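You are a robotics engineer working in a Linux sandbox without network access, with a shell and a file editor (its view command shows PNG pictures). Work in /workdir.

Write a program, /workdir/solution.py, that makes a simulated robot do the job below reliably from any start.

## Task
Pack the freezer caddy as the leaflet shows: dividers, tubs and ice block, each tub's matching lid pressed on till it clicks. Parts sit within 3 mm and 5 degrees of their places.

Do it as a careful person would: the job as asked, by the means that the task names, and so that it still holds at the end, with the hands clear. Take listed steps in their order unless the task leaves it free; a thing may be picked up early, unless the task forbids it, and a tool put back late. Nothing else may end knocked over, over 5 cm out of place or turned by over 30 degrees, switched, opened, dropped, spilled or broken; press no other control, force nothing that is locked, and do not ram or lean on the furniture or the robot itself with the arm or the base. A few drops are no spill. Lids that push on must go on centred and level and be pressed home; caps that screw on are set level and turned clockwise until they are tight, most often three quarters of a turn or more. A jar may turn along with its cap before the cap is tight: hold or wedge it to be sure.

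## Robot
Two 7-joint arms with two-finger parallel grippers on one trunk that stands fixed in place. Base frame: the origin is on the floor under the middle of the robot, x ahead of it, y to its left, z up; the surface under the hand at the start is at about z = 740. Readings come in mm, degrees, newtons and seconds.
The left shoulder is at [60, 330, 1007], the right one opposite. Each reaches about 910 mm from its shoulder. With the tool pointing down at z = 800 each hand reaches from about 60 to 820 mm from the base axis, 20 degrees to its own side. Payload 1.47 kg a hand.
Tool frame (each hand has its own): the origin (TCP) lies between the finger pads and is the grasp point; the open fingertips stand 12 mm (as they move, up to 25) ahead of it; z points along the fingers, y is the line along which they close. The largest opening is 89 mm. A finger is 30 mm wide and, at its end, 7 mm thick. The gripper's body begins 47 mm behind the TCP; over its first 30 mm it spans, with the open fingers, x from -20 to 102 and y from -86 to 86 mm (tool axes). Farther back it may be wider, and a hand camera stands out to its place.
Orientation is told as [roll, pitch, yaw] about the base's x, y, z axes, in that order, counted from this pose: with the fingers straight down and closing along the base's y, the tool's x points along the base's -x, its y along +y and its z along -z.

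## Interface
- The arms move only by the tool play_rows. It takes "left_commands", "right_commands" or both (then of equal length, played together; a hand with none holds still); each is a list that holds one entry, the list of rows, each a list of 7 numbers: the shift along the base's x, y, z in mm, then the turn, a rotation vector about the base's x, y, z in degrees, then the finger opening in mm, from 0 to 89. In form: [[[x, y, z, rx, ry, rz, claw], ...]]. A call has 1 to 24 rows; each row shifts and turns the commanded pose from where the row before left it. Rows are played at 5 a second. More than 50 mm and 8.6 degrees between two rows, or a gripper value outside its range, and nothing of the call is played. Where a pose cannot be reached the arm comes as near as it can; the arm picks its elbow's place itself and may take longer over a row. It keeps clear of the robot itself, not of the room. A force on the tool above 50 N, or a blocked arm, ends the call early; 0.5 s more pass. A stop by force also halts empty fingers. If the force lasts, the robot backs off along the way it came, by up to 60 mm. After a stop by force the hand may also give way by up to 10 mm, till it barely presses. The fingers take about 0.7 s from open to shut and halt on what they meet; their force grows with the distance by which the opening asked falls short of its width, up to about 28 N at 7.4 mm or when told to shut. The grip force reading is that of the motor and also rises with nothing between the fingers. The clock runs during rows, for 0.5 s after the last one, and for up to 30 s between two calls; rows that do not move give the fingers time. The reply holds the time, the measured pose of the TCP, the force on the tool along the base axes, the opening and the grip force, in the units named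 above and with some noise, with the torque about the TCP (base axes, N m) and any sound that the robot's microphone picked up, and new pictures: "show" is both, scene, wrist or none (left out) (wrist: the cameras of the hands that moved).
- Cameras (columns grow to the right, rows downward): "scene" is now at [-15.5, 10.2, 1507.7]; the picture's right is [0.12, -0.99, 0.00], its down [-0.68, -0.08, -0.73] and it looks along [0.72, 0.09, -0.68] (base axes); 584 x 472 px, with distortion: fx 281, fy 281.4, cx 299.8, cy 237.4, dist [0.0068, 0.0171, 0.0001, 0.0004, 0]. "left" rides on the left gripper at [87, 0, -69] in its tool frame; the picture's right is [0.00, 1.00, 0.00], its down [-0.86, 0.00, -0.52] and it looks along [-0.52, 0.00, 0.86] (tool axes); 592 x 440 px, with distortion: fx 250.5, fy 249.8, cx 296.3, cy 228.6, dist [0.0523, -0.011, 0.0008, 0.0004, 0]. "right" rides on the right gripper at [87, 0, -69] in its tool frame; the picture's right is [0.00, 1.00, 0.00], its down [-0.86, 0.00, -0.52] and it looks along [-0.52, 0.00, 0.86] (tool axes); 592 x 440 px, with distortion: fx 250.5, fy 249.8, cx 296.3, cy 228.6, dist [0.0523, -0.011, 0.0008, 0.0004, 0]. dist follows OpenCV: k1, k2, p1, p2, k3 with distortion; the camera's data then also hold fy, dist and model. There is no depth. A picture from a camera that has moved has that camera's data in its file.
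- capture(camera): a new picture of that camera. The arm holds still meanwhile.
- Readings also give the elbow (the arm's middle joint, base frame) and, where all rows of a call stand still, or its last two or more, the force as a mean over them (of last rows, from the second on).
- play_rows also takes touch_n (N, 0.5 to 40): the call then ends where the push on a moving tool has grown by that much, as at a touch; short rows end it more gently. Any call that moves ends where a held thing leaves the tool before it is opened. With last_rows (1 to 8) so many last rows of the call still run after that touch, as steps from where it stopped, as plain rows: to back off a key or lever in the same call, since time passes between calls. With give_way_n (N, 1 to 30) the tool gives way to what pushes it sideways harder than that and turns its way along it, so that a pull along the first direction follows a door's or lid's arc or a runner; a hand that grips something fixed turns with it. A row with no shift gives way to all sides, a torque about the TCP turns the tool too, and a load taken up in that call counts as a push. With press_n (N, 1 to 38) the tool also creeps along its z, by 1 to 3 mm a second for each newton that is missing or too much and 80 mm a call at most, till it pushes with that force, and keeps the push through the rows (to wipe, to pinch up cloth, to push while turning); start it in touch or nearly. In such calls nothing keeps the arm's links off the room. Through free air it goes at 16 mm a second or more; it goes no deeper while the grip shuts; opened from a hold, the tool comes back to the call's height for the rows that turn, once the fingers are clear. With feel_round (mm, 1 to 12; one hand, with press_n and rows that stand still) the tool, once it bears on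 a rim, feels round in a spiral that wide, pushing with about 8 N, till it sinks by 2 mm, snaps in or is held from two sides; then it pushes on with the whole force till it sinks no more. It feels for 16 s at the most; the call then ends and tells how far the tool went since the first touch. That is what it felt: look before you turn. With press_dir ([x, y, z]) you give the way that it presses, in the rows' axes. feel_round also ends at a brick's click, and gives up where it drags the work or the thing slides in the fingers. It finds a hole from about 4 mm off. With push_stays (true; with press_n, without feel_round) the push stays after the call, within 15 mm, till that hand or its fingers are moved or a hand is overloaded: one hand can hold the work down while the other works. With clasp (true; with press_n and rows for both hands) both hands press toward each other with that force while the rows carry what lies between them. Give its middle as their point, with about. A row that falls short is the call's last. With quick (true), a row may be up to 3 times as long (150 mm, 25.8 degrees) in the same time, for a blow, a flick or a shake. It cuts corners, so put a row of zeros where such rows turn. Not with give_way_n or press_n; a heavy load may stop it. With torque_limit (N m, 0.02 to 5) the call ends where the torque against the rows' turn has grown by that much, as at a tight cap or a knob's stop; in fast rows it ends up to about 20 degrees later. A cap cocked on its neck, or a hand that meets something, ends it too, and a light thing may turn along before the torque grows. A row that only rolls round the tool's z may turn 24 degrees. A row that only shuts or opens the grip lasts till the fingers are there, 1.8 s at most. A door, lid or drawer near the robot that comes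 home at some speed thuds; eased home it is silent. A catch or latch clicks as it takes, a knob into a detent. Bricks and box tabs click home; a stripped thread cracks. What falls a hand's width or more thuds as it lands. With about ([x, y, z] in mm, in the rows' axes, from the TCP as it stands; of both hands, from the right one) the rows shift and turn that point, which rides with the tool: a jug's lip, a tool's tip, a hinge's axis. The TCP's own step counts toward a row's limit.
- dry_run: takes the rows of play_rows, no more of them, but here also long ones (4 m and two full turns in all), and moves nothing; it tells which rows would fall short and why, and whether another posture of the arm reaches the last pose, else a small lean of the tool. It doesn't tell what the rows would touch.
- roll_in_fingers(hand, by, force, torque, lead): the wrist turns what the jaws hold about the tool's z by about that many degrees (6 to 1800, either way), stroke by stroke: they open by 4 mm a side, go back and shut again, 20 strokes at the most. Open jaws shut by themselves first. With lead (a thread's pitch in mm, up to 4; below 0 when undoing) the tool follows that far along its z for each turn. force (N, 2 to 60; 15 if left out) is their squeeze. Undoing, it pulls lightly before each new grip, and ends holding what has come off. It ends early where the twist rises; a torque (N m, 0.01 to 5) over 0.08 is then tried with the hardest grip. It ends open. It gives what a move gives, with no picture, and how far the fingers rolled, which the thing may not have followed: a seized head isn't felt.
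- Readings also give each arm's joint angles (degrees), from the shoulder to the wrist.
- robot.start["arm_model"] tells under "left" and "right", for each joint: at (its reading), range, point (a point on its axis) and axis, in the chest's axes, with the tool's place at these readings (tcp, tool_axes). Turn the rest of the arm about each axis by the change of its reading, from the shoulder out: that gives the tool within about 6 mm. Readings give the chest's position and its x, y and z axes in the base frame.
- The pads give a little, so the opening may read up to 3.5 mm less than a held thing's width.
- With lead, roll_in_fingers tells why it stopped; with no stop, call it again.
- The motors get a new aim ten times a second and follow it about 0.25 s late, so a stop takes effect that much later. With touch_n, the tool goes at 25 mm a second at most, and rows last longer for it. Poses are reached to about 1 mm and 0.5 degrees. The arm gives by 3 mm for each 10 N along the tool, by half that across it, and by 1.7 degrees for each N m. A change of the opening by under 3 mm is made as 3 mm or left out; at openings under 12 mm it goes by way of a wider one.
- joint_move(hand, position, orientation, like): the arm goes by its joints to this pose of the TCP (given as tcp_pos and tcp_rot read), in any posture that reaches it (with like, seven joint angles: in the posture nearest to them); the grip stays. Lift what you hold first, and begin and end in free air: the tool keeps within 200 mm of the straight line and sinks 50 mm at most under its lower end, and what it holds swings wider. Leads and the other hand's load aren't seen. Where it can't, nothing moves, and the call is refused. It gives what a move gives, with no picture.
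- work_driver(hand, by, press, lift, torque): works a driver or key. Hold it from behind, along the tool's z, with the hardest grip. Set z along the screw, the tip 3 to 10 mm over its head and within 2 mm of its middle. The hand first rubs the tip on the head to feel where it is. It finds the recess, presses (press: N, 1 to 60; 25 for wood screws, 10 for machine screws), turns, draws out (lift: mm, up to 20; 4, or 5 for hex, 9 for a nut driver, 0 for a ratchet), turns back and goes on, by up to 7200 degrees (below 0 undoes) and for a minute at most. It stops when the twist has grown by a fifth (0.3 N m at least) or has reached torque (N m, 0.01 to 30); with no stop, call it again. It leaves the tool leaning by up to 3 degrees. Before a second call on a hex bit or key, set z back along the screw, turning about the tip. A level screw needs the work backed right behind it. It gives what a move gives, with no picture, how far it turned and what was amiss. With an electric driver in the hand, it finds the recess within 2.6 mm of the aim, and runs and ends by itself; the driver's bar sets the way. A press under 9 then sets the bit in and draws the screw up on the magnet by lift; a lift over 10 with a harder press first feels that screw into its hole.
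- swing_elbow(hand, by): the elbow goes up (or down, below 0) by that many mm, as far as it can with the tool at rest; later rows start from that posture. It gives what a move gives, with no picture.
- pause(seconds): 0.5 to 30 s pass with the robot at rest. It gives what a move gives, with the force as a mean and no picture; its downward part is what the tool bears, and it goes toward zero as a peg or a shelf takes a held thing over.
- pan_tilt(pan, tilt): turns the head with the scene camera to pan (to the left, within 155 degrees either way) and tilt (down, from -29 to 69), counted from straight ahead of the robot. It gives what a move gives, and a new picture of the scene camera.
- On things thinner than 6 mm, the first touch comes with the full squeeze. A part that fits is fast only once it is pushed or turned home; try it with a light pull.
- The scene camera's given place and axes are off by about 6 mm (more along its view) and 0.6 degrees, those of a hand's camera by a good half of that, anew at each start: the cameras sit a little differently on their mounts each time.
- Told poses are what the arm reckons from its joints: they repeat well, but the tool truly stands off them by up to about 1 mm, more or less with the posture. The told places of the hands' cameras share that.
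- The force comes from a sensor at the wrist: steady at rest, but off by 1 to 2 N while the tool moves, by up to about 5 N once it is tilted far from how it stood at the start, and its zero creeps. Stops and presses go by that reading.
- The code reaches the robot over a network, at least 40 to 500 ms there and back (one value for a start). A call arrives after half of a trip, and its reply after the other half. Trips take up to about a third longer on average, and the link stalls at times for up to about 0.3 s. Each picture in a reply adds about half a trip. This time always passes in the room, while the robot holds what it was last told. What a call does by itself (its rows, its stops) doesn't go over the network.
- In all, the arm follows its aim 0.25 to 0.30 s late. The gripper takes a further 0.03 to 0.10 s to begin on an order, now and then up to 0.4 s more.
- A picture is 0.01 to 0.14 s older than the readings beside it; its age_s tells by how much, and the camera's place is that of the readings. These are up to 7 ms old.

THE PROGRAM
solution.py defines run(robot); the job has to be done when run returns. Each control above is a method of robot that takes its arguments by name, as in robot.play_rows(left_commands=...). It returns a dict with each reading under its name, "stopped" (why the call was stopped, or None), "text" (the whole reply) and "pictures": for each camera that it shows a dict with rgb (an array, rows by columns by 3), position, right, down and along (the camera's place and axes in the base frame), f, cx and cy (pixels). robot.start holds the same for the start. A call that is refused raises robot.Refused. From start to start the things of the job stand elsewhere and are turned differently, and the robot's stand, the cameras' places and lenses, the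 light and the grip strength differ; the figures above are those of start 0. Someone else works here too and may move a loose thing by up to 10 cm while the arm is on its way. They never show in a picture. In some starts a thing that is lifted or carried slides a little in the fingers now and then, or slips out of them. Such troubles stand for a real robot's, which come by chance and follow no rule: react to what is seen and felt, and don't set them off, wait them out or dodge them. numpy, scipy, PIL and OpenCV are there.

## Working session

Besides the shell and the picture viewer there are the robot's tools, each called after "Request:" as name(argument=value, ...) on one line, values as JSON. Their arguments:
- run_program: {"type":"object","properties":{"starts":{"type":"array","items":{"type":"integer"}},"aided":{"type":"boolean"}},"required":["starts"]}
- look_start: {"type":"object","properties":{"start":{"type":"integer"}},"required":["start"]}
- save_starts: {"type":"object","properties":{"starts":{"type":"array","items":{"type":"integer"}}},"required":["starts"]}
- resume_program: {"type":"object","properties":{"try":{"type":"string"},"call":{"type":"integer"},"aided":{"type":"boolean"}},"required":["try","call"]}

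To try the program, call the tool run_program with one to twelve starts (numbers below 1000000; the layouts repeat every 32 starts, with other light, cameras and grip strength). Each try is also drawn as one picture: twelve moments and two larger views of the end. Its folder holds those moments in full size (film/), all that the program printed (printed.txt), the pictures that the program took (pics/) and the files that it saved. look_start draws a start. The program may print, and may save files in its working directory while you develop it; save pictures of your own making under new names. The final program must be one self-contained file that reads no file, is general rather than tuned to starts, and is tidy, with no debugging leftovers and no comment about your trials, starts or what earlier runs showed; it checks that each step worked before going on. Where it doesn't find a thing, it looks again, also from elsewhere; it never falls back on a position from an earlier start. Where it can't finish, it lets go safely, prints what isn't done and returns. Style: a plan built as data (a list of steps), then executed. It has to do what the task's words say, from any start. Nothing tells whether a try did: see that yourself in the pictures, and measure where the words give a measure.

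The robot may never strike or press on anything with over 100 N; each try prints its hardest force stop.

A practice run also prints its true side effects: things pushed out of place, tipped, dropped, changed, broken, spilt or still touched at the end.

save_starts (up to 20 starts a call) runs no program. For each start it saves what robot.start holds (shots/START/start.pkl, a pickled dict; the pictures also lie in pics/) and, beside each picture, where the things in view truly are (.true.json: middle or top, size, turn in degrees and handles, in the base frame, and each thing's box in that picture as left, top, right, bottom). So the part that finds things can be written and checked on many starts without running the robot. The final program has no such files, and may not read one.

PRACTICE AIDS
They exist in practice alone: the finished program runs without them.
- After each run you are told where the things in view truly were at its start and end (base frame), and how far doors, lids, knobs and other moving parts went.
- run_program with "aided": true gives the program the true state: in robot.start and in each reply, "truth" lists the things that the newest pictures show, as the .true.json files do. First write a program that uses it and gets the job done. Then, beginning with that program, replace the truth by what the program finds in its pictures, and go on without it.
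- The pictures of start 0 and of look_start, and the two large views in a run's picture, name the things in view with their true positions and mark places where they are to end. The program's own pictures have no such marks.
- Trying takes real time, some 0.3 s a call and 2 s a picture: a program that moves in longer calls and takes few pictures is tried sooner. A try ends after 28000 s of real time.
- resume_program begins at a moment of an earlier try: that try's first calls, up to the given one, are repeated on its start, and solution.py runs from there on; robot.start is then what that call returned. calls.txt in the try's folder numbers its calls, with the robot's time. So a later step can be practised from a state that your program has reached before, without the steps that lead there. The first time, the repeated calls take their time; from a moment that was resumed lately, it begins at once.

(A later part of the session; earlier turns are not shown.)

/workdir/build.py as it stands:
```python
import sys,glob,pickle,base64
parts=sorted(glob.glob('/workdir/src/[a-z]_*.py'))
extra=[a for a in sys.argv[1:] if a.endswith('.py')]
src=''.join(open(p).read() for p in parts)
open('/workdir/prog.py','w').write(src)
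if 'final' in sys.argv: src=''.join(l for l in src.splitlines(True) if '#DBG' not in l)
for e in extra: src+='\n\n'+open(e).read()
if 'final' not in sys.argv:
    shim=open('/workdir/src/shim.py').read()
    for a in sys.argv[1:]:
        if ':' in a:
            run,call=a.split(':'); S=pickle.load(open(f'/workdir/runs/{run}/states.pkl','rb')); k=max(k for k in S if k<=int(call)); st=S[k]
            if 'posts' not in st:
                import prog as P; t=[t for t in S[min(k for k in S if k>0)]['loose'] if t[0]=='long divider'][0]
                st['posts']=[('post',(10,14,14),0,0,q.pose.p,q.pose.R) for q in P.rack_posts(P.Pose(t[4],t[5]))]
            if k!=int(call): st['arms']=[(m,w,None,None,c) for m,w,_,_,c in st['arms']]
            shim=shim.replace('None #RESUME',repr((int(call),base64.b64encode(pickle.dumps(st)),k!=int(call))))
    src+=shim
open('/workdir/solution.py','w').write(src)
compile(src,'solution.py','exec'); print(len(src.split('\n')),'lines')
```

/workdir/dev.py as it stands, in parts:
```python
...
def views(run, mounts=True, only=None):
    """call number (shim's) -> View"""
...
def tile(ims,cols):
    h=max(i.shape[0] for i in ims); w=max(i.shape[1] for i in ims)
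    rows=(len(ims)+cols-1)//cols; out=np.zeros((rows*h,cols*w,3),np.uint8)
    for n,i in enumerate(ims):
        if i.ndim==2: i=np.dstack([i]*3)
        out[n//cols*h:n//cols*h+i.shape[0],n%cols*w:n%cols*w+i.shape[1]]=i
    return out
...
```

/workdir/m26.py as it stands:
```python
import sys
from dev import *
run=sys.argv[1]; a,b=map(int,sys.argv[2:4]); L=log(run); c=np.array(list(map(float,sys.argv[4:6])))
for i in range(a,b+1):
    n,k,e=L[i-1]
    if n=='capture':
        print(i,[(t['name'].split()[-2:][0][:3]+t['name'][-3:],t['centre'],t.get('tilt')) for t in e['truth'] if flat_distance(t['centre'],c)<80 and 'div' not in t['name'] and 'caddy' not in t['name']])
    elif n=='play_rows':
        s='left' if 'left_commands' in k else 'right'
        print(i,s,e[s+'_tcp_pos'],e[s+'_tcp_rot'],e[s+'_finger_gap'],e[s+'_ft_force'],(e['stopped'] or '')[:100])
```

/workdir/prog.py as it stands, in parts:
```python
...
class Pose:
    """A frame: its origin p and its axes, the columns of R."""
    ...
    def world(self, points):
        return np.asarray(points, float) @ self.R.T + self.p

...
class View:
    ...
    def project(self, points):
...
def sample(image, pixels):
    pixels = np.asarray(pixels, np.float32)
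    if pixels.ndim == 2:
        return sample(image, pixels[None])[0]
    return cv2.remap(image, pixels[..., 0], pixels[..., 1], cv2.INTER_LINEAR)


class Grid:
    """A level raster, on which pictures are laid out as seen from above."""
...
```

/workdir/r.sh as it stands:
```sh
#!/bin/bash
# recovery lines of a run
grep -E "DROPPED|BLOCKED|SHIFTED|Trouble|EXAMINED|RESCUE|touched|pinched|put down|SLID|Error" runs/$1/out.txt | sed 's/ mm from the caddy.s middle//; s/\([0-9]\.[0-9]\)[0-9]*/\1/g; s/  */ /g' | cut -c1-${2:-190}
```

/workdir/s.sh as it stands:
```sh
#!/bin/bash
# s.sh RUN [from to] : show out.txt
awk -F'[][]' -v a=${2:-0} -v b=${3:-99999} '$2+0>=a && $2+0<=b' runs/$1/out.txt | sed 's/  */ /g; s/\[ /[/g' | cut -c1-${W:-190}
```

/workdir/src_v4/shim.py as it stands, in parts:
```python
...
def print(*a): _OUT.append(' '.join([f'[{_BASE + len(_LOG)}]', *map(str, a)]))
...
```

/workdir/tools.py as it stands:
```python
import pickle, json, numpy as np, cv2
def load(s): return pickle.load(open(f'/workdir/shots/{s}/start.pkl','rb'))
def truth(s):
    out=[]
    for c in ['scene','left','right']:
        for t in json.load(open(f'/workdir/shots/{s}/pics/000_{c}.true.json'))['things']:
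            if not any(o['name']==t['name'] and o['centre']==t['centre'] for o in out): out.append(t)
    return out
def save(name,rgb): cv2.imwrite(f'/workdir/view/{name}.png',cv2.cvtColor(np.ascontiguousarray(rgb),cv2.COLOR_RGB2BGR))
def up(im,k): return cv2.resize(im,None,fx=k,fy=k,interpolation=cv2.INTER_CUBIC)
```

Request:
run_program(starts=[103,105,106,110,124,125,126,127,128,129,130,131], aided=true)

```text
start 103: the program ran to its end; ended at 698 s after 337 calls; force stops 0; side effects: none; picture: runs/026_start103/film.png
truly, at the start (base frame, mm): freezer caddy middle [489.0, 5.0, 758.0], turned -81.0 degrees; long divider middle [740.0, 4.0, 762.0], turned -94.0 degrees; short divider middle [673.0, 87.0, 762.0], turned -94.0 degrees; short divider middle [663.0, -69.0, 762.0], turned -94.0 degrees; short divider middle [699.0, -71.0, 762.0], turned -94.0 degrees; frozen tomato tub middle [684.0, 336.0, 772.0], turned 109.0 degrees; frozen tomato tub middle [516.0, 412.0, 772.0], turned -89.0 degrees; frozen tomato tub middle [727.0, 239.0, 772.0], turned -62.0 degrees; frozen broth tub middle [575.0, 334.0, 772.0], turned 65.0 degrees; frozen spinach tub middle [612.0, 232.0, 772.0], turned -89.0 degrees; frozen spinach tub middle [702.0, 415.0, 772.0], turned -89.0 degrees; frozen broth tub middle [609.0, 414.0, 772.0], turned -89.0 degrees; ice block middle [515.0, 255.0, 776.0], turned -177.0 degrees; tub lid middle [508.0, -409.0, 750.0], turned -95.0 degrees; tub lid middle [617.0, -236.0, 750.0], turned -95.0 degrees; tub lid middle [697.0, -293.0, 750.0], turned 121.0 degrees
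truly, at the end (base frame, mm): freezer caddy middle [490.0, 6.0, 758.0], turned -81.0 degrees; long divider middle [489.0, 6.0, 762.0], turned -81.0 degrees; short divider middle [479.0, 75.0, 762.0], turned 9.0 degrees; short divider middle [489.0, 5.0, 762.0], turned -171.0 degrees; short divider middle [500.0, -64.0, 762.0], turned -171.0 degrees; frozen tomato tub middle [684.0, 336.0, 772.0], turned 109.0 degrees; frozen tomato tub middle [516.0, 412.0, 772.0], turned -89.0 degrees; frozen tomato tub middle [727.0, 239.0, 772.0], turned -62.0 degrees; frozen broth tub middle [575.0, 334.0, 772.0], turned 65.0 degrees; frozen spinach tub middle [612.0, 232.0, 772.0], turned -89.0 degrees; frozen spinach tub middle [702.0, 415.0, 772.0], turned -89.0 degrees; frozen broth tub middle [609.0, 414.0, 772.0], turned -89.0 degrees; ice block middle [515.0, 255.0, 776.0], turned -177.0 degrees; tub lid middle [508.0, -409.0, 750.0], turned -95.0 degrees; tub lid middle [617.0, -236.0, 750.0], turned -95.0 degrees; tub lid middle [697.0, -293.0, 750.0], turned 121.0 degrees
2 troubles; [336] Stopped: enough

start 105: the program ran to its end; ended at 539 s after 263 calls; force stops 0; side effects: none; picture: runs/026_start105/film.png
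truly, at the start (base frame, mm): freezer caddy middle [553.0, 100.0, 758.0], turned -89.0 degrees; long divider middle [746.0, 100.0, 762.0], turned -90.0 degrees; short divider middle [674.0, 178.0, 762.0], turned -90.0 degrees; short divider middle [674.0, 22.0, 762.0], turned -90.0 degrees; short divider middle [710.0, 22.0, 762.0], turned -90.0 degrees; frozen tomato tub middle [613.0, 442.0, 772.0], turned -89.0 degrees; frozen tomato tub middle [518.0, 531.0, 772.0], turned -89.0 degrees; frozen tomato tub middle [662.0, 348.0, 772.0], turned 158.0 degrees; frozen broth tub middle [520.0, 440.0, 772.0], turned -89.0 degrees; frozen spinach tub middle [695.0, 461.0, 772.0], turned -80.0 degrees; frozen spinach tub middle [682.0, 546.0, 772.0], turned 179.0 degrees; frozen broth tub middle [611.0, 533.0, 772.0], turned -89.0 degrees; ice block middle [561.0, 356.0, 776.0], turned 73.0 degrees; tub lid middle [496.0, -314.0, 750.0], turned -94.0 degrees; tub lid middle [584.0, -142.0, 750.0], turned 175.0 degrees; tub lid middle [700.0, -196.0, 750.0], turned 11.0 degrees
truly, at the end (base frame, mm): freezer caddy middle [556.0, 100.0, 758.0], turned -89.0 degrees; long divider middle [556.0, 100.0, 762.0], turned -89.0 degrees; short divider middle [556.0, 99.0, 762.0], turned 1.0 degrees; short divider middle [555.0, 169.0, 762.0], turned 1.0 degrees; short divider middle [557.0, 30.0, 762.0], turned 1.0 degrees; frozen tomato tub middle [613.0, 442.0, 772.0], turned -89.0 degrees; frozen tomato tub middle [518.0, 531.0, 772.0], turned -89.0 degrees; frozen tomato tub middle [662.0, 348.0, 772.0], turned 158.0 degrees; frozen broth tub middle [520.0, 440.0, 772.0], turned -89.0 degrees; frozen spinach tub middle [695.0, 461.0, 772.0], turned -80.0 degrees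; frozen spinach tub middle [682.0, 546.0, 772.0], turned 179.0 degrees; frozen broth tub middle [611.0, 533.0, 772.0], turned -89.0 degrees; ice block middle [561.0, 356.0, 776.0], turned 73.0 degrees; tub lid middle [496.0, -314.0, 750.0], turned -94.0 degrees; tub lid middle [584.0, -142.0, 750.0], turned 175.0 degrees; tub lid middle [700.0, -196.0, 750.0], turned 11.0 degrees
2 troubles; [261] Stopped: enough

start 106: the program ran to its end; ended at 875 s after 351 calls; force stops 0; side effects: none; picture: runs/026_start106/film.png
truly, at the start (base frame, mm): freezer caddy middle [519.0, 154.0, 758.0], turned -88.0 degrees; long divider middle [735.0, 134.0, 762.0], turned -92.0 degrees; short divider middle [666.0, 215.0, 762.0], turned -92.0 degrees; short divider middle [659.0, 59.0, 762.0], turned -92.0 degrees; short divider middle [695.0, 57.0, 762.0], turned -92.0 degrees; frozen tomato tub middle [610.0, 462.0, 772.0], turned -90.0 degrees; frozen tomato tub middle [501.0, 562.0, 772.0], turned -124.0 degrees; frozen tomato tub middle [703.0, 371.0, 772.0], turned -90.0 degrees; frozen broth tub middle [517.0, 462.0, 772.0], turned -90.0 degrees; frozen spinach tub middle [610.0, 371.0, 772.0], turned -90.0 degrees; frozen spinach tub middle [687.0, 464.0, 772.0], turned 8.0 degrees; frozen broth tub middle [648.0, 553.0, 772.0], turned 112.0 degrees; ice block middle [517.0, 371.0, 776.0], turned -90.0 degrees; tub lid middle [580.0, -275.0, 750.0], turned -82.0 degrees; tub lid middle [592.0, -86.0, 750.0], turned -87.0 degrees; tub lid middle [681.0, -87.0, 750.0], turned -43.0 degrees
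truly, at the end (base frame, mm): freezer caddy middle [521.0, 153.0, 758.0], turned -88.0 degrees; long divider middle [521.0, 152.0, 762.0], turned -88.0 degrees; short divider middle [523.0, 82.0, 762.0], turned 2.0 degrees; short divider middle [519.0, 223.0, 762.0], turned 2.0 degrees; short divider middle [521.0, 153.0, 762.0], turned 2.0 degrees; frozen tomato tub middle [610.0, 462.0, 772.0], turned -90.0 degrees; frozen tomato tub middle [501.0, 562.0, 772.0], turned -124.0 degrees; frozen tomato tub middle [703.0, 371.0, 772.0], turned -90.0 degrees; frozen broth tub middle [517.0, 462.0, 772.0], turned -90.0 degrees; frozen spinach tub middle [610.0, 371.0, 772.0], turned -90.0 degrees; frozen spinach tub middle [687.0, 464.0, 772.0], turned 8.0 degrees; frozen broth tub middle [648.0, 553.0, 772.0], turned 112.0 degrees; ice block middle [517.0, 371.0, 776.0], turned -90.0 degrees; tub lid middle [580.0, -276.0, 750.0], turned -82.0 degrees; tub lid middle [592.0, -87.0, 750.0], turned -87.0 degrees; tub lid middle [681.0, -87.0, 750.0], turned -42.0 degrees
3 troubles; [349] Stopped: enough

start 110: the program ran to its end; ended at 632 s after 314 calls; force stops 0; side effects: none; picture: runs/026_start110/film.png
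truly, at the start (base frame, mm): freezer caddy middle [479.0, 111.0, 758.0], turned 169.0 degrees; long divider middle [746.0, 100.0, 762.0], turned -90.0 degrees; short divider middle [674.0, 178.0, 762.0], turned -90.0 degrees; short divider middle [674.0, 22.0, 762.0], turned -90.0 degrees; short divider middle [710.0, 22.0, 762.0], turned -90.0 degrees; frozen tomato tub middle [686.0, 423.0, 772.0], turned 153.0 degrees; frozen tomato tub middle [530.0, 533.0, 772.0], turned -153.0 degrees; frozen tomato tub middle [710.0, 333.0, 772.0], turned -91.0 degrees; frozen broth tub middle [521.0, 436.0, 772.0], turned 15.0 degrees; frozen spinach tub middle [618.0, 335.0, 772.0], turned -91.0 degrees; frozen spinach tub middle [715.0, 515.0, 772.0], turned -91.0 degrees; frozen broth tub middle [612.0, 522.0, 772.0], turned -12.0 degrees; ice block middle [525.0, 337.0, 776.0], turned -91.0 degrees; tub lid middle [517.0, -330.0, 750.0], turned -85.0 degrees; tub lid middle [595.0, -141.0, 750.0], turned -85.0 degrees; tub lid middle [689.0, -139.0, 750.0], turned 81.0 degrees
truly, at the end (base frame, mm): freezer caddy middle [449.0, 119.0, 758.0], turned 169.0 degrees; long divider middle [449.0, 119.0, 762.0], turned -11.0 degrees; short divider middle [517.0, 105.0, 762.0], turned -101.0 degrees; short divider middle [380.0, 132.0, 762.0], turned -101.0 degrees; short divider middle [449.0, 118.0, 762.0], turned -101.0 degrees; frozen tomato tub middle [686.0, 423.0, 772.0], turned 153.0 degrees; frozen tomato tub middle [530.0, 533.0, 772.0], turned -153.0 degrees; frozen tomato tub middle [710.0, 333.0, 772.0], turned -91.0 degrees; frozen broth tub middle [521.0, 436.0, 772.0], turned 15.0 degrees; frozen spinach tub middle [618.0, 335.0, 772.0], turned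 -91.0 degrees; frozen spinach tub middle [715.0, 515.0, 772.0], turned -91.0 degrees; frozen broth tub middle [612.0, 522.0, 772.0], turned -12.0 degrees; ice block middle [525.0, 337.0, 776.0], turned -91.0 degrees; tub lid middle [517.0, -330.0, 750.0], turned -85.0 degrees; tub lid middle [595.0, -141.0, 750.0], turned -85.0 degrees; tub lid middle [689.0, -139.0, 750.0], turned 81.0 degrees
2 troubles; [313] Stopped: enough

start 124: the program ran to its end; ended at 657 s after 328 calls; force stops 0; side effects: none; picture: runs/026_start124/film.png
truly, at the start (base frame, mm): freezer caddy middle [546.0, -61.0, 758.0], turned -86.0 degrees; long divider middle [791.0, -36.0, 762.0], turned -92.0 degrees; short divider middle [721.0, 45.0, 762.0], turned -92.0 degrees; short divider middle [716.0, -111.0, 762.0], turned -92.0 degrees; short divider middle [752.0, -112.0, 762.0], turned -92.0 degrees; frozen tomato tub middle [707.0, 269.0, 772.0], turned 5.0 degrees; frozen tomato tub middle [581.0, 365.0, 772.0], turned 14.0 degrees; frozen tomato tub middle [745.0, 187.0, 772.0], turned -94.0 degrees; frozen broth tub middle [565.0, 290.0, 772.0], turned -94.0 degrees; frozen spinach tub middle [658.0, 176.0, 772.0], turned -148.0 degrees; frozen spinach tub middle [757.0, 369.0, 772.0], turned -94.0 degrees; frozen broth tub middle [664.0, 375.0, 772.0], turned -94.0 degrees; ice block middle [559.0, 199.0, 776.0], turned -94.0 degrees; tub lid middle [536.0, -455.0, 750.0], turned -90.0 degrees; tub lid middle [629.0, -274.0, 750.0], turned -90.0 degrees; tub lid middle [740.0, -289.0, 750.0], turned -88.0 degrees
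truly, at the end (base frame, mm): freezer caddy middle [516.0, -63.0, 758.0], turned -85.0 degrees; long divider middle [516.0, -63.0, 762.0], turned 95.0 degrees; short divider middle [516.0, -63.0, 762.0], turned 5.0 degrees; short divider middle [511.0, 7.0, 762.0], turned 5.0 degrees; short divider middle [521.0, -133.0, 762.0], turned -175.0 degrees; frozen tomato tub middle [707.0, 269.0, 772.0], turned 5.0 degrees; frozen tomato tub middle [581.0, 365.0, 772.0], turned 14.0 degrees; frozen tomato tub middle [745.0, 187.0, 772.0], turned -94.0 degrees; frozen broth tub middle [565.0, 290.0, 772.0], turned -94.0 degrees; frozen spinach tub middle [658.0, 176.0, 772.0], turned -148.0 degrees; frozen spinach tub middle [757.0, 369.0, 772.0], turned -94.0 degrees; frozen broth tub middle [664.0, 375.0, 772.0], turned -94.0 degrees; ice block middle [559.0, 199.0, 776.0], turned -94.0 degrees; tub lid middle [536.0, -455.0, 750.0], turned -90.0 degrees; tub lid middle [629.0, -274.0, 750.0], turned -90.0 degrees; tub lid middle [740.0, -289.0, 750.0], turned -88.0 degrees
2 troubles; [326] Stopped: enough

start 125: the program ran to its end; ended at 552 s after 243 calls; force stops 0; side effects: none; picture: runs/026_start125/film.png
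truly, at the start (base frame, mm): freezer caddy middle [582.0, 28.0, 758.0], turned -93.0 degrees; long divider middle [779.0, 38.0, 762.0], turned -91.0 degrees; short divider middle [708.0, 118.0, 762.0], turned -91.0 degrees; short divider middle [705.0, -38.0, 762.0], turned -91.0 degrees; short divider middle [741.0, -39.0, 762.0], turned -91.0 degrees; frozen tomato tub middle [685.0, 363.0, 772.0], turned 76.0 degrees; frozen tomato tub middle [588.0, 432.0, 772.0], turned 89.0 degrees; frozen tomato tub middle [778.0, 294.0, 772.0], turned -83.0 degrees; frozen broth tub middle [567.0, 362.0, 772.0], turned -90.0 degrees; frozen spinach tub middle [660.0, 271.0, 772.0], turned -90.0 degrees; frozen spinach tub middle [771.0, 386.0, 772.0], turned 172.0 degrees; frozen broth tub middle [660.0, 453.0, 772.0], turned -90.0 degrees; ice block middle [567.0, 271.0, 776.0], turned -90.0 degrees; tub lid middle [770.0, -179.0, 750.0], turned -170.0 degrees; tub lid middle [660.0, -185.0, 750.0], turned -91.0 degrees; tub lid middle [757.0, -265.0, 750.0], turned -81.0 degrees
truly, at the end (base frame, mm): freezer caddy middle [584.0, 27.0, 758.0], turned -92.0 degrees; long divider middle [584.0, 27.0, 762.0], turned -92.0 degrees; short divider middle [587.0, 97.0, 762.0], turned -2.0 degrees; short divider middle [584.0, 27.0, 762.0], turned 178.0 degrees; short divider middle [581.0, -43.0, 762.0], turned 178.0 degrees; frozen tomato tub middle [685.0, 363.0, 772.0], turned 76.0 degrees; frozen tomato tub middle [588.0, 432.0, 772.0], turned 89.0 degrees; frozen tomato tub middle [778.0, 294.0, 772.0], turned -83.0 degrees; frozen broth tub middle [567.0, 362.0, 772.0], turned -90.0 degrees; frozen spinach tub middle [660.0, 271.0, 772.0], turned -90.0 degrees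; frozen spinach tub middle [771.0, 386.0, 772.0], turned 172.0 degrees; frozen broth tub middle [660.0, 453.0, 772.0], turned -90.0 degrees; ice block middle [567.0, 271.0, 776.0], turned -90.0 degrees; tub lid middle [770.0, -179.0, 750.0], turned -170.0 degrees; tub lid middle [660.0, -185.0, 750.0], turned -91.0 degrees; tub lid middle [757.0, -265.0, 750.0], turned -81.0 degrees
1 troubles; [242] Stopped: enough

start 126: the program ran to its end; ended at 375 s after 171 calls; force stops 0; side effects: none; picture: runs/026_start126/film.png
truly, at the start (base frame, mm): freezer caddy middle [518.0, 154.0, 758.0], turned -101.0 degrees; long divider middle [731.0, 145.0, 762.0], turned -88.0 degrees; short divider middle [655.0, 220.0, 762.0], turned -88.0 degrees; short divider middle [662.0, 64.0, 762.0], turned -88.0 degrees; short divider middle [698.0, 65.0, 762.0], turned -88.0 degrees; frozen tomato tub middle [610.0, 462.0, 772.0], turned -90.0 degrees; frozen tomato tub middle [517.0, 553.0, 772.0], turned -90.0 degrees; frozen tomato tub middle [604.0, 378.0, 772.0], turned 112.0 degrees; frozen broth tub middle [517.0, 462.0, 772.0], turned -90.0 degrees; frozen spinach tub middle [716.0, 456.0, 772.0], turned 46.0 degrees; frozen spinach tub middle [703.0, 553.0, 772.0], turned -90.0 degrees; frozen broth tub middle [610.0, 553.0, 772.0], turned -90.0 degrees; ice block middle [517.0, 371.0, 776.0], turned -90.0 degrees; tub lid middle [491.0, -267.0, 750.0], turned -100.0 degrees; tub lid middle [684.0, -267.0, 750.0], turned 23.0 degrees; tub lid middle [702.0, -136.0, 750.0], turned -8.0 degrees
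truly, at the end (base frame, mm): freezer caddy middle [521.0, 153.0, 758.0], turned -101.0 degrees; long divider middle [521.0, 153.0, 762.0], turned -101.0 degrees; short divider middle [508.0, 85.0, 762.0], turned -11.0 degrees; short divider middle [535.0, 222.0, 762.0], turned -11.0 degrees; short divider middle [521.0, 153.0, 762.0], turned -11.0 degrees; frozen tomato tub middle [610.0, 462.0, 772.0], turned -90.0 degrees; frozen tomato tub middle [517.0, 553.0, 772.0], turned -90.0 degrees; frozen tomato tub middle [604.0, 378.0, 772.0], turned 112.0 degrees; frozen broth tub middle [517.0, 462.0, 772.0], turned -90.0 degrees; frozen spinach tub middle [716.0, 456.0, 772.0], turned 46.0 degrees; frozen spinach tub middle [703.0, 553.0, 772.0], turned -90.0 degrees; frozen broth tub middle [610.0, 553.0, 772.0], turned -90.0 degrees; ice block middle [517.0, 371.0, 776.0], turned -90.0 degrees; tub lid middle [491.0, -267.0, 750.0], turned -100.0 degrees; tub lid middle [684.0, -267.0, 750.0], turned 23.0 degrees; tub lid middle [702.0, -136.0, 750.0], turned -8.0 degrees
0 troubles; [170] Stopped: enough

start 127: the program ran to its end; ended at 523 s after 208 calls; force stops 0; side effects: none; picture: runs/026_start127/film.png
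truly, at the start (base frame, mm): freezer caddy middle [517.0, -81.0, 758.0], turned -89.0 degrees; long divider middle [745.0, -40.0, 762.0], turned -87.0 degrees; short divider middle [669.0, 34.0, 762.0], turned -87.0 degrees; short divider middle [677.0, -121.0, 762.0], turned -87.0 degrees; short divider middle [713.0, -120.0, 762.0], turned -87.0 degrees; frozen tomato tub middle [606.0, 278.0, 772.0], turned -84.0 degrees; frozen tomato tub middle [534.0, 357.0, 772.0], turned 28.0 degrees; frozen tomato tub middle [703.0, 394.0, 772.0], turned 15.0 degrees; frozen broth tub middle [505.0, 272.0, 772.0], turned -169.0 degrees; frozen spinach tub middle [615.0, 188.0, 772.0], turned -84.0 degrees; frozen spinach tub middle [682.0, 309.0, 772.0], turned 49.0 degrees; frozen broth tub middle [706.0, 208.0, 772.0], turned -95.0 degrees; ice block middle [522.0, 179.0, 776.0], turned -84.0 degrees; tub lid middle [532.0, -504.0, 750.0], turned 55.0 degrees; tub lid middle [581.0, -308.0, 750.0], turned -85.0 degrees; tub lid middle [702.0, -447.0, 750.0], turned -173.0 degrees
truly, at the end (base frame, mm): freezer caddy middle [517.0, -83.0, 758.0], turned -89.0 degrees; long divider middle [517.0, -83.0, 762.0], turned -89.0 degrees; short divider middle [516.0, -13.0, 762.0], turned -179.0 degrees; short divider middle [638.0, -106.0, 742.0], turned -90.0 degrees; short divider middle [707.0, -120.0, 762.0], turned -90.0 degrees; frozen tomato tub middle [606.0, 278.0, 772.0], turned -84.0 degrees; frozen tomato tub middle [534.0, 357.0, 772.0], turned 28.0 degrees; frozen tomato tub middle [703.0, 394.0, 772.0], turned 15.0 degrees; frozen broth tub middle [505.0, 272.0, 772.0], turned -169.0 degrees; frozen spinach tub middle [615.0, 188.0, 772.0], turned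 -84.0 degrees; frozen spinach tub middle [682.0, 309.0, 772.0], turned 49.0 degrees; frozen broth tub middle [706.0, 208.0, 772.0], turned -95.0 degrees; ice block middle [522.0, 179.0, 776.0], turned -84.0 degrees; tub lid middle [532.0, -504.0, 750.0], turned 55.0 degrees; tub lid middle [581.0, -308.0, 750.0], turned -85.0 degrees; tub lid middle [702.0, -447.0, 750.0], turned -173.0 degrees
3 troubles; [205] Stopped: the short divider at 0, 0 mm from the caddy's middle did not succeed

start 128: the program ran to its end; ended at 686 s after 310 calls; force stops 0; side effects: none; picture: runs/026_start128/film.png
truly, at the start (base frame, mm): freezer caddy middle [584.0, 62.0, 758.0], turned -89.0 degrees; long divider middle [785.0, 56.0, 762.0], turned -84.0 degrees; short divider middle [706.0, 127.0, 762.0], turned -84.0 degrees; short divider middle [721.0, -28.0, 762.0], turned -84.0 degrees; short divider middle [757.0, -25.0, 762.0], turned -84.0 degrees; frozen tomato tub middle [672.0, 365.0, 772.0], turned -90.0 degrees; frozen tomato tub middle [590.0, 455.0, 772.0], turned 0.0 degrees; frozen tomato tub middle [781.0, 256.0, 772.0], turned 4.0 degrees; frozen broth tub middle [579.0, 366.0, 772.0], turned -90.0 degrees; frozen spinach tub middle [671.0, 274.0, 772.0], turned -90.0 degrees; frozen spinach tub middle [768.0, 373.0, 772.0], turned 65.0 degrees; frozen broth tub middle [703.0, 469.0, 772.0], turned -119.0 degrees; ice block middle [566.0, 276.0, 776.0], turned -16.0 degrees; tub lid middle [741.0, -349.0, 750.0], turned -60.0 degrees; tub lid middle [733.0, -178.0, 750.0], turned 27.0 degrees; tub lid middle [744.0, -262.0, 750.0], turned -91.0 degrees
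truly, at the end (base frame, mm): freezer caddy middle [585.0, 62.0, 758.0], turned -89.0 degrees; long divider middle [585.0, 62.0, 762.0], turned -89.0 degrees; short divider middle [584.0, 132.0, 762.0], turned 1.0 degrees; short divider middle [585.0, 62.0, 762.0], turned -179.0 degrees; short divider middle [587.0, -8.0, 762.0], turned 1.0 degrees; frozen tomato tub middle [672.0, 365.0, 772.0], turned -90.0 degrees; frozen tomato tub middle [590.0, 455.0, 772.0], turned 0.0 degrees; frozen tomato tub middle [781.0, 256.0, 772.0], turned 4.0 degrees; frozen broth tub middle [579.0, 366.0, 772.0], turned -90.0 degrees; frozen spinach tub middle [671.0, 274.0, 772.0], turned -90.0 degrees; frozen spinach tub middle [768.0, 373.0, 772.0], turned 65.0 degrees; frozen broth tub middle [703.0, 469.0, 772.0], turned -119.0 degrees; ice block middle [566.0, 276.0, 776.0], turned -16.0 degrees; tub lid middle [741.0, -349.0, 750.0], turned -60.0 degrees; tub lid middle [733.0, -178.0, 750.0], turned 27.0 degrees; tub lid middle [744.0, -262.0, 750.0], turned -91.0 degrees
2 troubles; [308] Stopped: enough

start 129: the program ran to its end; ended at 790 s after 376 calls; force stops 0; side effects: none; picture: runs/026_start129/film.png
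truly, at the start (base frame, mm): freezer caddy middle [567.0, -40.0, 758.0], turned -83.0 degrees; long divider middle [791.0, -43.0, 762.0], turned -91.0 degrees; short divider middle [719.0, 35.0, 762.0], turned -91.0 degrees; short divider middle [718.0, -121.0, 762.0], turned -91.0 degrees; short divider middle [754.0, -121.0, 762.0], turned -91.0 degrees; frozen tomato tub middle [685.0, 267.0, 772.0], turned -92.0 degrees; frozen tomato tub middle [574.0, 364.0, 772.0], turned -90.0 degrees; frozen tomato tub middle [760.0, 181.0, 772.0], turned -90.0 degrees; frozen broth tub middle [574.0, 273.0, 772.0], turned -90.0 degrees; frozen spinach tub middle [667.0, 182.0, 772.0], turned -90.0 degrees; frozen spinach tub middle [664.0, 371.0, 772.0], turned 104.0 degrees; frozen broth tub middle [777.0, 281.0, 772.0], turned 59.0 degrees; ice block middle [574.0, 182.0, 776.0], turned -90.0 degrees; tub lid middle [534.0, -488.0, 750.0], turned -91.0 degrees; tub lid middle [713.0, -336.0, 750.0], turned -173.0 degrees; tub lid middle [726.0, -468.0, 750.0], turned 138.0 degrees
truly, at the end (base frame, mm): freezer caddy middle [570.0, -42.0, 758.0], turned -83.0 degrees; long divider middle [571.0, -42.0, 762.0], turned 97.0 degrees; short divider middle [579.0, -111.0, 762.0], turned 7.0 degrees; short divider middle [570.0, -42.0, 762.0], turned -173.0 degrees; short divider middle [562.0, 28.0, 762.0], turned 7.0 degrees; frozen tomato tub middle [685.0, 267.0, 772.0], turned -92.0 degrees; frozen tomato tub middle [574.0, 364.0, 772.0], turned -90.0 degrees; frozen tomato tub middle [760.0, 181.0, 772.0], turned -90.0 degrees; frozen broth tub middle [574.0, 273.0, 772.0], turned -90.0 degrees; frozen spinach tub middle [667.0, 182.0, 772.0], turned -90.0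 degrees; frozen spinach tub middle [664.0, 371.0, 772.0], turned 104.0 degrees; frozen broth tub middle [777.0, 281.0, 772.0], turned 59.0 degrees; ice block middle [574.0, 182.0, 776.0], turned -90.0 degrees; tub lid middle [534.0, -488.0, 750.0], turned -91.0 degrees; tub lid middle [713.0, -336.0, 750.0], turned -173.0 degrees; tub lid middle [726.0, -468.0, 750.0], turned 138.0 degrees
3 troubles; [375] Stopped: enough

start 130: the program ran to its end; ended at 548 s after 276 calls; force stops 0; side effects: none; picture: runs/026_start130/film.png
truly, at the start (base frame, mm): freezer caddy middle [527.0, 95.0, 758.0], turned 170.0 degrees; long divider middle [796.0, 100.0, 762.0], turned -90.0 degrees; short divider middle [724.0, 178.0, 762.0], turned -90.0 degrees; short divider middle [724.0, 22.0, 762.0], turned -90.0 degrees; short divider middle [760.0, 22.0, 762.0], turned -90.0 degrees; frozen tomato tub middle [660.0, 412.0, 772.0], turned -90.0 degrees; frozen tomato tub middle [567.0, 503.0, 772.0], turned -90.0 degrees; frozen tomato tub middle [756.0, 403.0, 772.0], turned 144.0 degrees; frozen broth tub middle [567.0, 412.0, 772.0], turned -90.0 degrees; frozen spinach tub middle [655.0, 311.0, 772.0], turned 90.0 degrees; frozen spinach tub middle [772.0, 493.0, 772.0], turned 171.0 degrees; frozen broth tub middle [660.0, 503.0, 772.0], turned -90.0 degrees; ice block middle [567.0, 321.0, 776.0], turned -90.0 degrees; tub lid middle [561.0, -308.0, 750.0], turned -87.0 degrees; tub lid middle [646.0, -122.0, 750.0], turned -87.0 degrees; tub lid middle [726.0, -179.0, 750.0], turned -79.0 degrees
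truly, at the end (base frame, mm): freezer caddy middle [528.0, 94.0, 758.0], turned 170.0 degrees; long divider middle [528.0, 94.0, 762.0], turned -10.0 degrees; short divider middle [459.0, 106.0, 762.0], turned -100.0 degrees; short divider middle [528.0, 94.0, 762.0], turned -100.0 degrees; short divider middle [597.0, 83.0, 762.0], turned -100.0 degrees; frozen tomato tub middle [660.0, 412.0, 772.0], turned -90.0 degrees; frozen tomato tub middle [567.0, 503.0, 772.0], turned -90.0 degrees; frozen tomato tub middle [756.0, 403.0, 772.0], turned 144.0 degrees; frozen broth tub middle [567.0, 412.0, 772.0], turned -90.0 degrees; frozen spinach tub middle [655.0, 311.0, 772.0], turned 90.0 degrees; frozen spinach tub middle [772.0, 493.0, 772.0], turned 171.0 degrees; frozen broth tub middle [660.0, 503.0, 772.0], turned -90.0 degrees; ice block middle [567.0, 321.0, 776.0], turned -90.0 degrees; tub lid middle [561.0, -308.0, 750.0], turned -87.0 degrees; tub lid middle [646.0, -122.0, 750.0], turned -87.0 degrees; tub lid middle [726.0, -179.0, 750.0], turned -79.0 degrees
3 troubles; [275] Stopped: enough

start 131: the program ran to its end; ended at 359 s after 174 calls; force stops 0; side effects: none; picture: runs/026_start131/film.png
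truly, at the start (base frame, mm): freezer caddy middle [543.0, 56.0, 758.0], turned -82.0 degrees; long divider middle [781.0, 50.0, 762.0], turned -94.0 degrees; short divider middle [714.0, 133.0, 762.0], turned -94.0 degrees; short divider middle [704.0, -23.0, 762.0], turned -94.0 degrees; short divider middle [740.0, -26.0, 762.0], turned -94.0 degrees; frozen tomato tub middle [706.0, 349.0, 772.0], turned -139.0 degrees; frozen tomato tub middle [567.0, 453.0, 772.0], turned -90.0 degrees; frozen tomato tub middle [753.0, 271.0, 772.0], turned -90.0 degrees; frozen broth tub middle [611.0, 369.0, 772.0], turned -108.0 degrees; frozen spinach tub middle [660.0, 271.0, 772.0], turned -90.0 degrees; frozen spinach tub middle [753.0, 453.0, 772.0], turned -90.0 degrees; frozen broth tub middle [660.0, 453.0, 772.0], turned -90.0 degrees; ice block middle [567.0, 271.0, 776.0], turned -90.0 degrees; tub lid middle [552.0, -363.0, 750.0], turned -91.0 degrees; tub lid middle [564.0, -188.0, 750.0], turned 28.0 degrees; tub lid middle [748.0, -355.0, 750.0], turned -5.0 degrees
truly, at the end (base frame, mm): freezer caddy middle [544.0, 56.0, 758.0], turned -82.0 degrees; long divider middle [544.0, 56.0, 762.0], turned -82.0 degrees; short divider middle [544.0, 56.0, 762.0], turned 8.0 degrees; short divider middle [535.0, 125.0, 762.0], turned -172.0 degrees; short divider middle [553.0, -13.0, 762.0], turned -172.0 degrees; frozen tomato tub middle [706.0, 349.0, 772.0], turned -139.0 degrees; frozen tomato tub middle [567.0, 453.0, 772.0], turned -90.0 degrees; frozen tomato tub middle [753.0, 271.0, 772.0], turned -90.0 degrees; frozen broth tub middle [611.0, 369.0, 772.0], turned -108.0 degrees; frozen spinach tub middle [660.0, 271.0, 772.0], turned -90.0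 degrees; frozen spinach tub middle [753.0, 453.0, 772.0], turned -90.0 degrees; frozen broth tub middle [660.0, 453.0, 772.0], turned -90.0 degrees; ice block middle [567.0, 271.0, 776.0], turned -90.0 degrees; tub lid middle [552.0, -363.0, 750.0], turned -91.0 degrees; tub lid middle [564.0, -188.0, 750.0], turned 28.0 degrees; tub lid middle [748.0, -355.0, 750.0], turned -5.0 degrees
0 troubles; [172] Stopped: enough
```

```bash
cd /workdir; ./r.sh 026_start127 170; ./s.sh 026_start127 160 206 | grep -v elbow | cut -c1-150 | tail -22; for s in 106 129 130; do echo == $s; ./r.sh 026_start$s 140 | grep -v "pinched\|put down"; done; cat m22.py
```

```text
[129] DROPPED right at 0.4 [ 551. -110. 892.3]
[129] Trouble with the short divider at 0, 0: the right arm was stopped in row 1 (right hand): the held thing left the tool
[157] EXAMINED short divider [ 630.2 -107.4 743.5] 90 False [([631.0, -107.0, 742.0], 90)]
[157] RESCUE short divider right [-58.5 -23.3 18. ] 36 1.2 [0.2 0.0 0. ] 86.3 [-0. 0. 41.8] 10 1.2
[162] Trouble with the short divider at 0, 0: the right fingers shut to 20 mm instead of 36 mm
[190] EXAMINED short divider [ 632.3 -107.3 743.5] 89 False [([633.0, -107.0, 742.0], 90)]
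[200] EXAMINED short divider [ 701.6 -120.7 762. ] 0 True [([703.0, -121.0, 762.0], 0)]
[200] RESCUE short divider right [ 0. 23.3 18. ] 36 1.2 [-0.8 -0.0 0. ] 89.0 [-58.5 0. 41.8] 10 1.9
[205] Trouble with the short divider at 0, 0: the right fingers shut to 21 mm instead of 36 mm
[190] sighting short divider [634. -140. 744.] 0.59
[190] sighting short divider [634. -64. 744.] 0.55
[190] sighting short divider [710. -148. 764.] 0.36
[190] silhouette 0.88 0.80 [632.72 -107.34 743.1 ] 93
[190] outline [-0.07 0.28 0.38 2.43 0.12 -0.18] 0.99 463 4
[190] marks [-20.28 20.28]
[190] EXAMINED short divider [632.33 -107.37 743.56] 89 False [([633.0, -107.0, 742.0], 90)]
[190] sighting short divider [710. -108. 744.] 0.38
[190] sighting short divider [706. -180. 744.] 0.27
[190] sighting short divider [670. -48. 854.] 0.15
[200] sighting short divider [702. -100. 764.] 0.27
[200] sighting short divider [702. -176. 754.] 0.22
[200] silhouette 0.69 0.76 [701.54 -120.55 763.25] 178
[200] outline [0.28 0.49 -2.32 -0.54 0.33 0.07] 0.79 362 4
[200] marks [-18.3 18.3]
[200] level [701.68 -120.76 744.25] 0.98 165
[200] EXAMINED short divider [701.68 -120.76 762. ] 0 True [([703.0, -121.0, 762.0], 0)]
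[200] survey [516.35 -83.09 740. ] -89.17499026367533 17 2 []
[200] rescue costs [6.4 5.76 6.98 6.08 7.54 7.57 7.88 7.98]
[200] RESCUE short divider right [0. 23.31 18. ] 36 1.2 [-0.85 -0.02 0. ] 89.03410821931944 [-58.5 0. 41.8] 10 1.9
[205] Trouble with the short divider at 0, 0 mm from the caddy's middle: the right fingers shut to 21 mm instead of 36 mm
[205] Stopped: the short divider at 0, 0 mm from the caddy's middle did not succeed
== 106
[80] DROPPED left at 0.1 [595.6 185.6 894.3]
[80] Trouble with the long divider at 0, 0: the left arm was stopped in row 1 (left hand): the held thing left the tool
[108] EXAMINED long divider [711.8 131.8 765.1 ] 177 False [([712.0, 132.0, 762.0], 0)]
[108] RESCUE long divider left [72.5 0. 12.2] 4 10 [-3.3 0.8 0. ] -91.7 [-11.1 0. 46.3] 10 4.4
[139] EXAMINED long divider [359.9 -1.7 759.6] 178 False [([360.0, -1.0, 758.0], 180)]
[139] RESCUE long divider left [ 0. 0. -5.8] 4 10 [1.6 0.1 0. ] 90.2 [43.5 0. 45.0] 10 5.0
[147] Trouble with the long divider at 0, 0: the left arm was stopped in row 17 (left hand): the held thing left the tool; the commanded pos
[175] EXAMINED long divider [366.1 -66.0 758.4] 180 False [([367.0, -65.0, 758.0], 180)]
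[175] RESCUE long divider right [ 0. 0. -5.8] 4 10 [-0.1 0.1 0. ] -167.3 [43.5 0. 45.0] 10 5.0
[205] EXAMINED long divider [359.6 -61.6 758. ] 0 True [([360.0, -60.0, 758.0], 0)]
[242] DROPPED left after the lift [658.4 78.6 860.5]
[242] Trouble with the short divider at -70, 0: dropped
[270] EXAMINED short divider [658.0 58.3 762. ] 0 True [([658.0, 59.0, 762.0], 0), ([693.0, 57.0, 762.0], 0)]
== 129
[76] DROPPED right after the lift [ 784.3 -158.9 864.3]
[76] Trouble with the long divider at 0, 0: dropped
[106] EXAMINED long divider [774.3 -44.7 760.2] 91 False []
[106] BLOCKED by [('short divider', array([ 754.8, -118.9, 744. ]))]
[107] RESCUE short divider right [-46.1 0. 53.5] 4 1.2 [-0. 15. 0.] -90.5
[112] Trouble with the long divider at 0, 0: the right arm was stopped in row 6 (right hand): the held thing left the tool; the commanded po
[139] EXAMINED long divider [776.6 -47.1 760.4] 91 False [([756.0, -122.0, 762.0], 0)]
[149] EXAMINED short divider [ 755.1 -124.4 773.2] 4 False [([719.0, -121.0, 762.0], 0), ([756.0, -122.0, 762.0], 0)]
[149] RESCUE short divider right [24.3 0. 45.0] 4 10 [ 1.6 15.6 0. ] -89.9
[172] EXAMINED short divider [360.4 3.9 758. ] 0 True [([359.0, 3.0, 758.0], 0)]
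[174] RESCUE long divider right [-83.5 -19.0 18. ] 36 10 [ 1.1 30. 0. ] -88.9 [-0. 0. 41.8] 10 1.3
[202] EXAMINED long divider [363.1 299.0 758. ] 0 True [([362.0, 298.0, 758.0], 0)]
[237] DROPPED left at 0.7 [537.7 27.1 908.6]
[237] Trouble with the short divider at -70, 0: the left arm was stopped in row 1 (left hand): the held thing left the tool
[266] EXAMINED short divider [494.6 33.5 777.4] 95 False [([493.0, 32.0, 777.0], 96)]
[268] RESCUE short divider right [-43.7 -17.7 18. ] 36 10 [ 4.7 -10.2 0. ] -178.9 [19.5 0. 41.8] 10 1.4
[296] EXAMINED short divider [360.7 0.4 758. ] 0 True [([359.0, -1.0, 758.0], 0)]
== 130
[125] DROPPED left at 0.1 [579. 110.6 900.4]
[125] Trouble with the short divider at 0, 0: the left arm was stopped in row 1 (left hand): the held thing left the tool
[154] EXAMINED short divider [704.9 35.8 758. ] 0 True [([704.0, 35.0, 758.0], 0), ([759.0, 22.0, 762.0], 0)]
[182] Trouble with the short divider at 70, 0: the short divider is not where it was
[210] EXAMINED short divider [771.6 25.8 762. ] 0 True [([772.0, 25.0, 762.0], 0)]
[220] DROPPED left after the lift [766.5 61.8 863. ]
[220] Trouble with the short divider at 70, 0: dropped
[248] EXAMINED short divider [771.3 20.8 762. ] 0 True [([771.0, 20.0, 762.0], 0)]
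# plan the rescue offline from a saved tidy state: m22.py RUN:CALL
import sys,time,subprocess,importlib,numpy as np
from tools import load
for a in sys.argv[1:]:
    subprocess.run(['python3','build.py',a],stdout=subprocess.DEVNULL)
    g={}; exec(open('solution.py').read(),g); g['print']=print; np.set_printoptions(precision=1,suppress=True,linewidth=200)
    class R: pass
    r=R(); r.start=load(int(a.split('start')[1].split(':')[0])%32); r.Refused=Exception
    p=g['Packer'](g['_Proxy'](r),g['PLAN'])
    for stray in [t for t in p.loose if not t.standing]:
        t0=time.time(); plan=p.plan_for(stray,[t for t in p.loose if t.standing]+[p.caddy]); tool=plan.pose@plan.pinch.hold
        print(a,stray.kind.name,stray.middle,plan.arm.side,plan.pinch.hold.p,plan.pinch.width,plan.pinch.depth,*g['swing_and_yaw'](tool.R),[(t.kind.name,t.pose.p) for t in plan.blockers],'%.0fs'%(time.time()-t0))
        if p.caddy in plan.blockers:
            print('shift',g['way_out'](p.caddy,stray,p.loose+p.trays+p.posts)); q=p.plan_for(p.caddy); tool=q.pose@q.pinch.hold
            print(q.arm.side,q.pinch.hold.p,q.pinch.depth,*g['swing_and_yaw'](tool.R),q.handover)
```

```bash
cd /workdir && cat > m32.py <<'E'
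import sys,pickle
from dev import *
run='026_start127'
S=pickle.load(open(f'runs/{run}/states.pkl','rb')); st=S[min(k for k in S if k>0)]
posts=st['posts']; p0=np.mean([t[4] for t in posts],0); R=posts[0][5]; fr=Pose(p0,R); print(p0,fr.yaw)
V=views(run,only=range(140,191)); ims=[]
for v in list(V.values()):
    g=Grid((0,0),(180,130),0.5); pts=fr.world(np.dstack([g.xy,np.zeros(g.xy.shape[:2])])); px=v.project(pts)
    if v.n in (157,155,190,188):
        im=np.clip(sample(v.rgb,px)*1.3,0,255).astype(np.uint8).copy()
        for x in (-150,150): cv2.line(im,((x+180)*2,0),((x+180)*2,520),(255,0,255),1)
        for y in (-60,60): cv2.line(im,(0,(y+130)*2),(720,(y+130)*2),(255,0,255),1)
        ims.append(im[::-1])
print(list(V)); save('a',tile(ims,2))
E
python3 m32.py; python3 m26.py 026_start127 158 162 630 -100 | cut -c1-160
```

```text
[708.63 -42.03 744.  ] -86.99086993806135
[142, 144, 146, 148, 151, 153, 155, 157, 166, 168, 170, 172, 175, 177, 179, 181, 184, 186, 188, 190]
158 right [633.8, -48.6, 910.1] [0.6, -0.1, 86.2] 48.4 [-0.5, -0.2, 0.5] 
159 right [634.4, -48.5, 816.8] [0.2, -0.1, 86.2] 48.4 [-0.4, 0.0, 0.2] 
160 right [635.0, -48.6, 767.5] [-0.1, 0.0, 86.1] 48.9 [-1.4, -0.6, 3.8] 
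161 right [635.9, -47.9, 769.9] [0.0, -0.1, 86.1] 20.0 [-0.3, -0.3, 6.2] 
162 right [635.8, -47.9, 769.9] [0.0, 0.0, 86.1] 47.6 [-0.6, 0.0, 0.2] 
```

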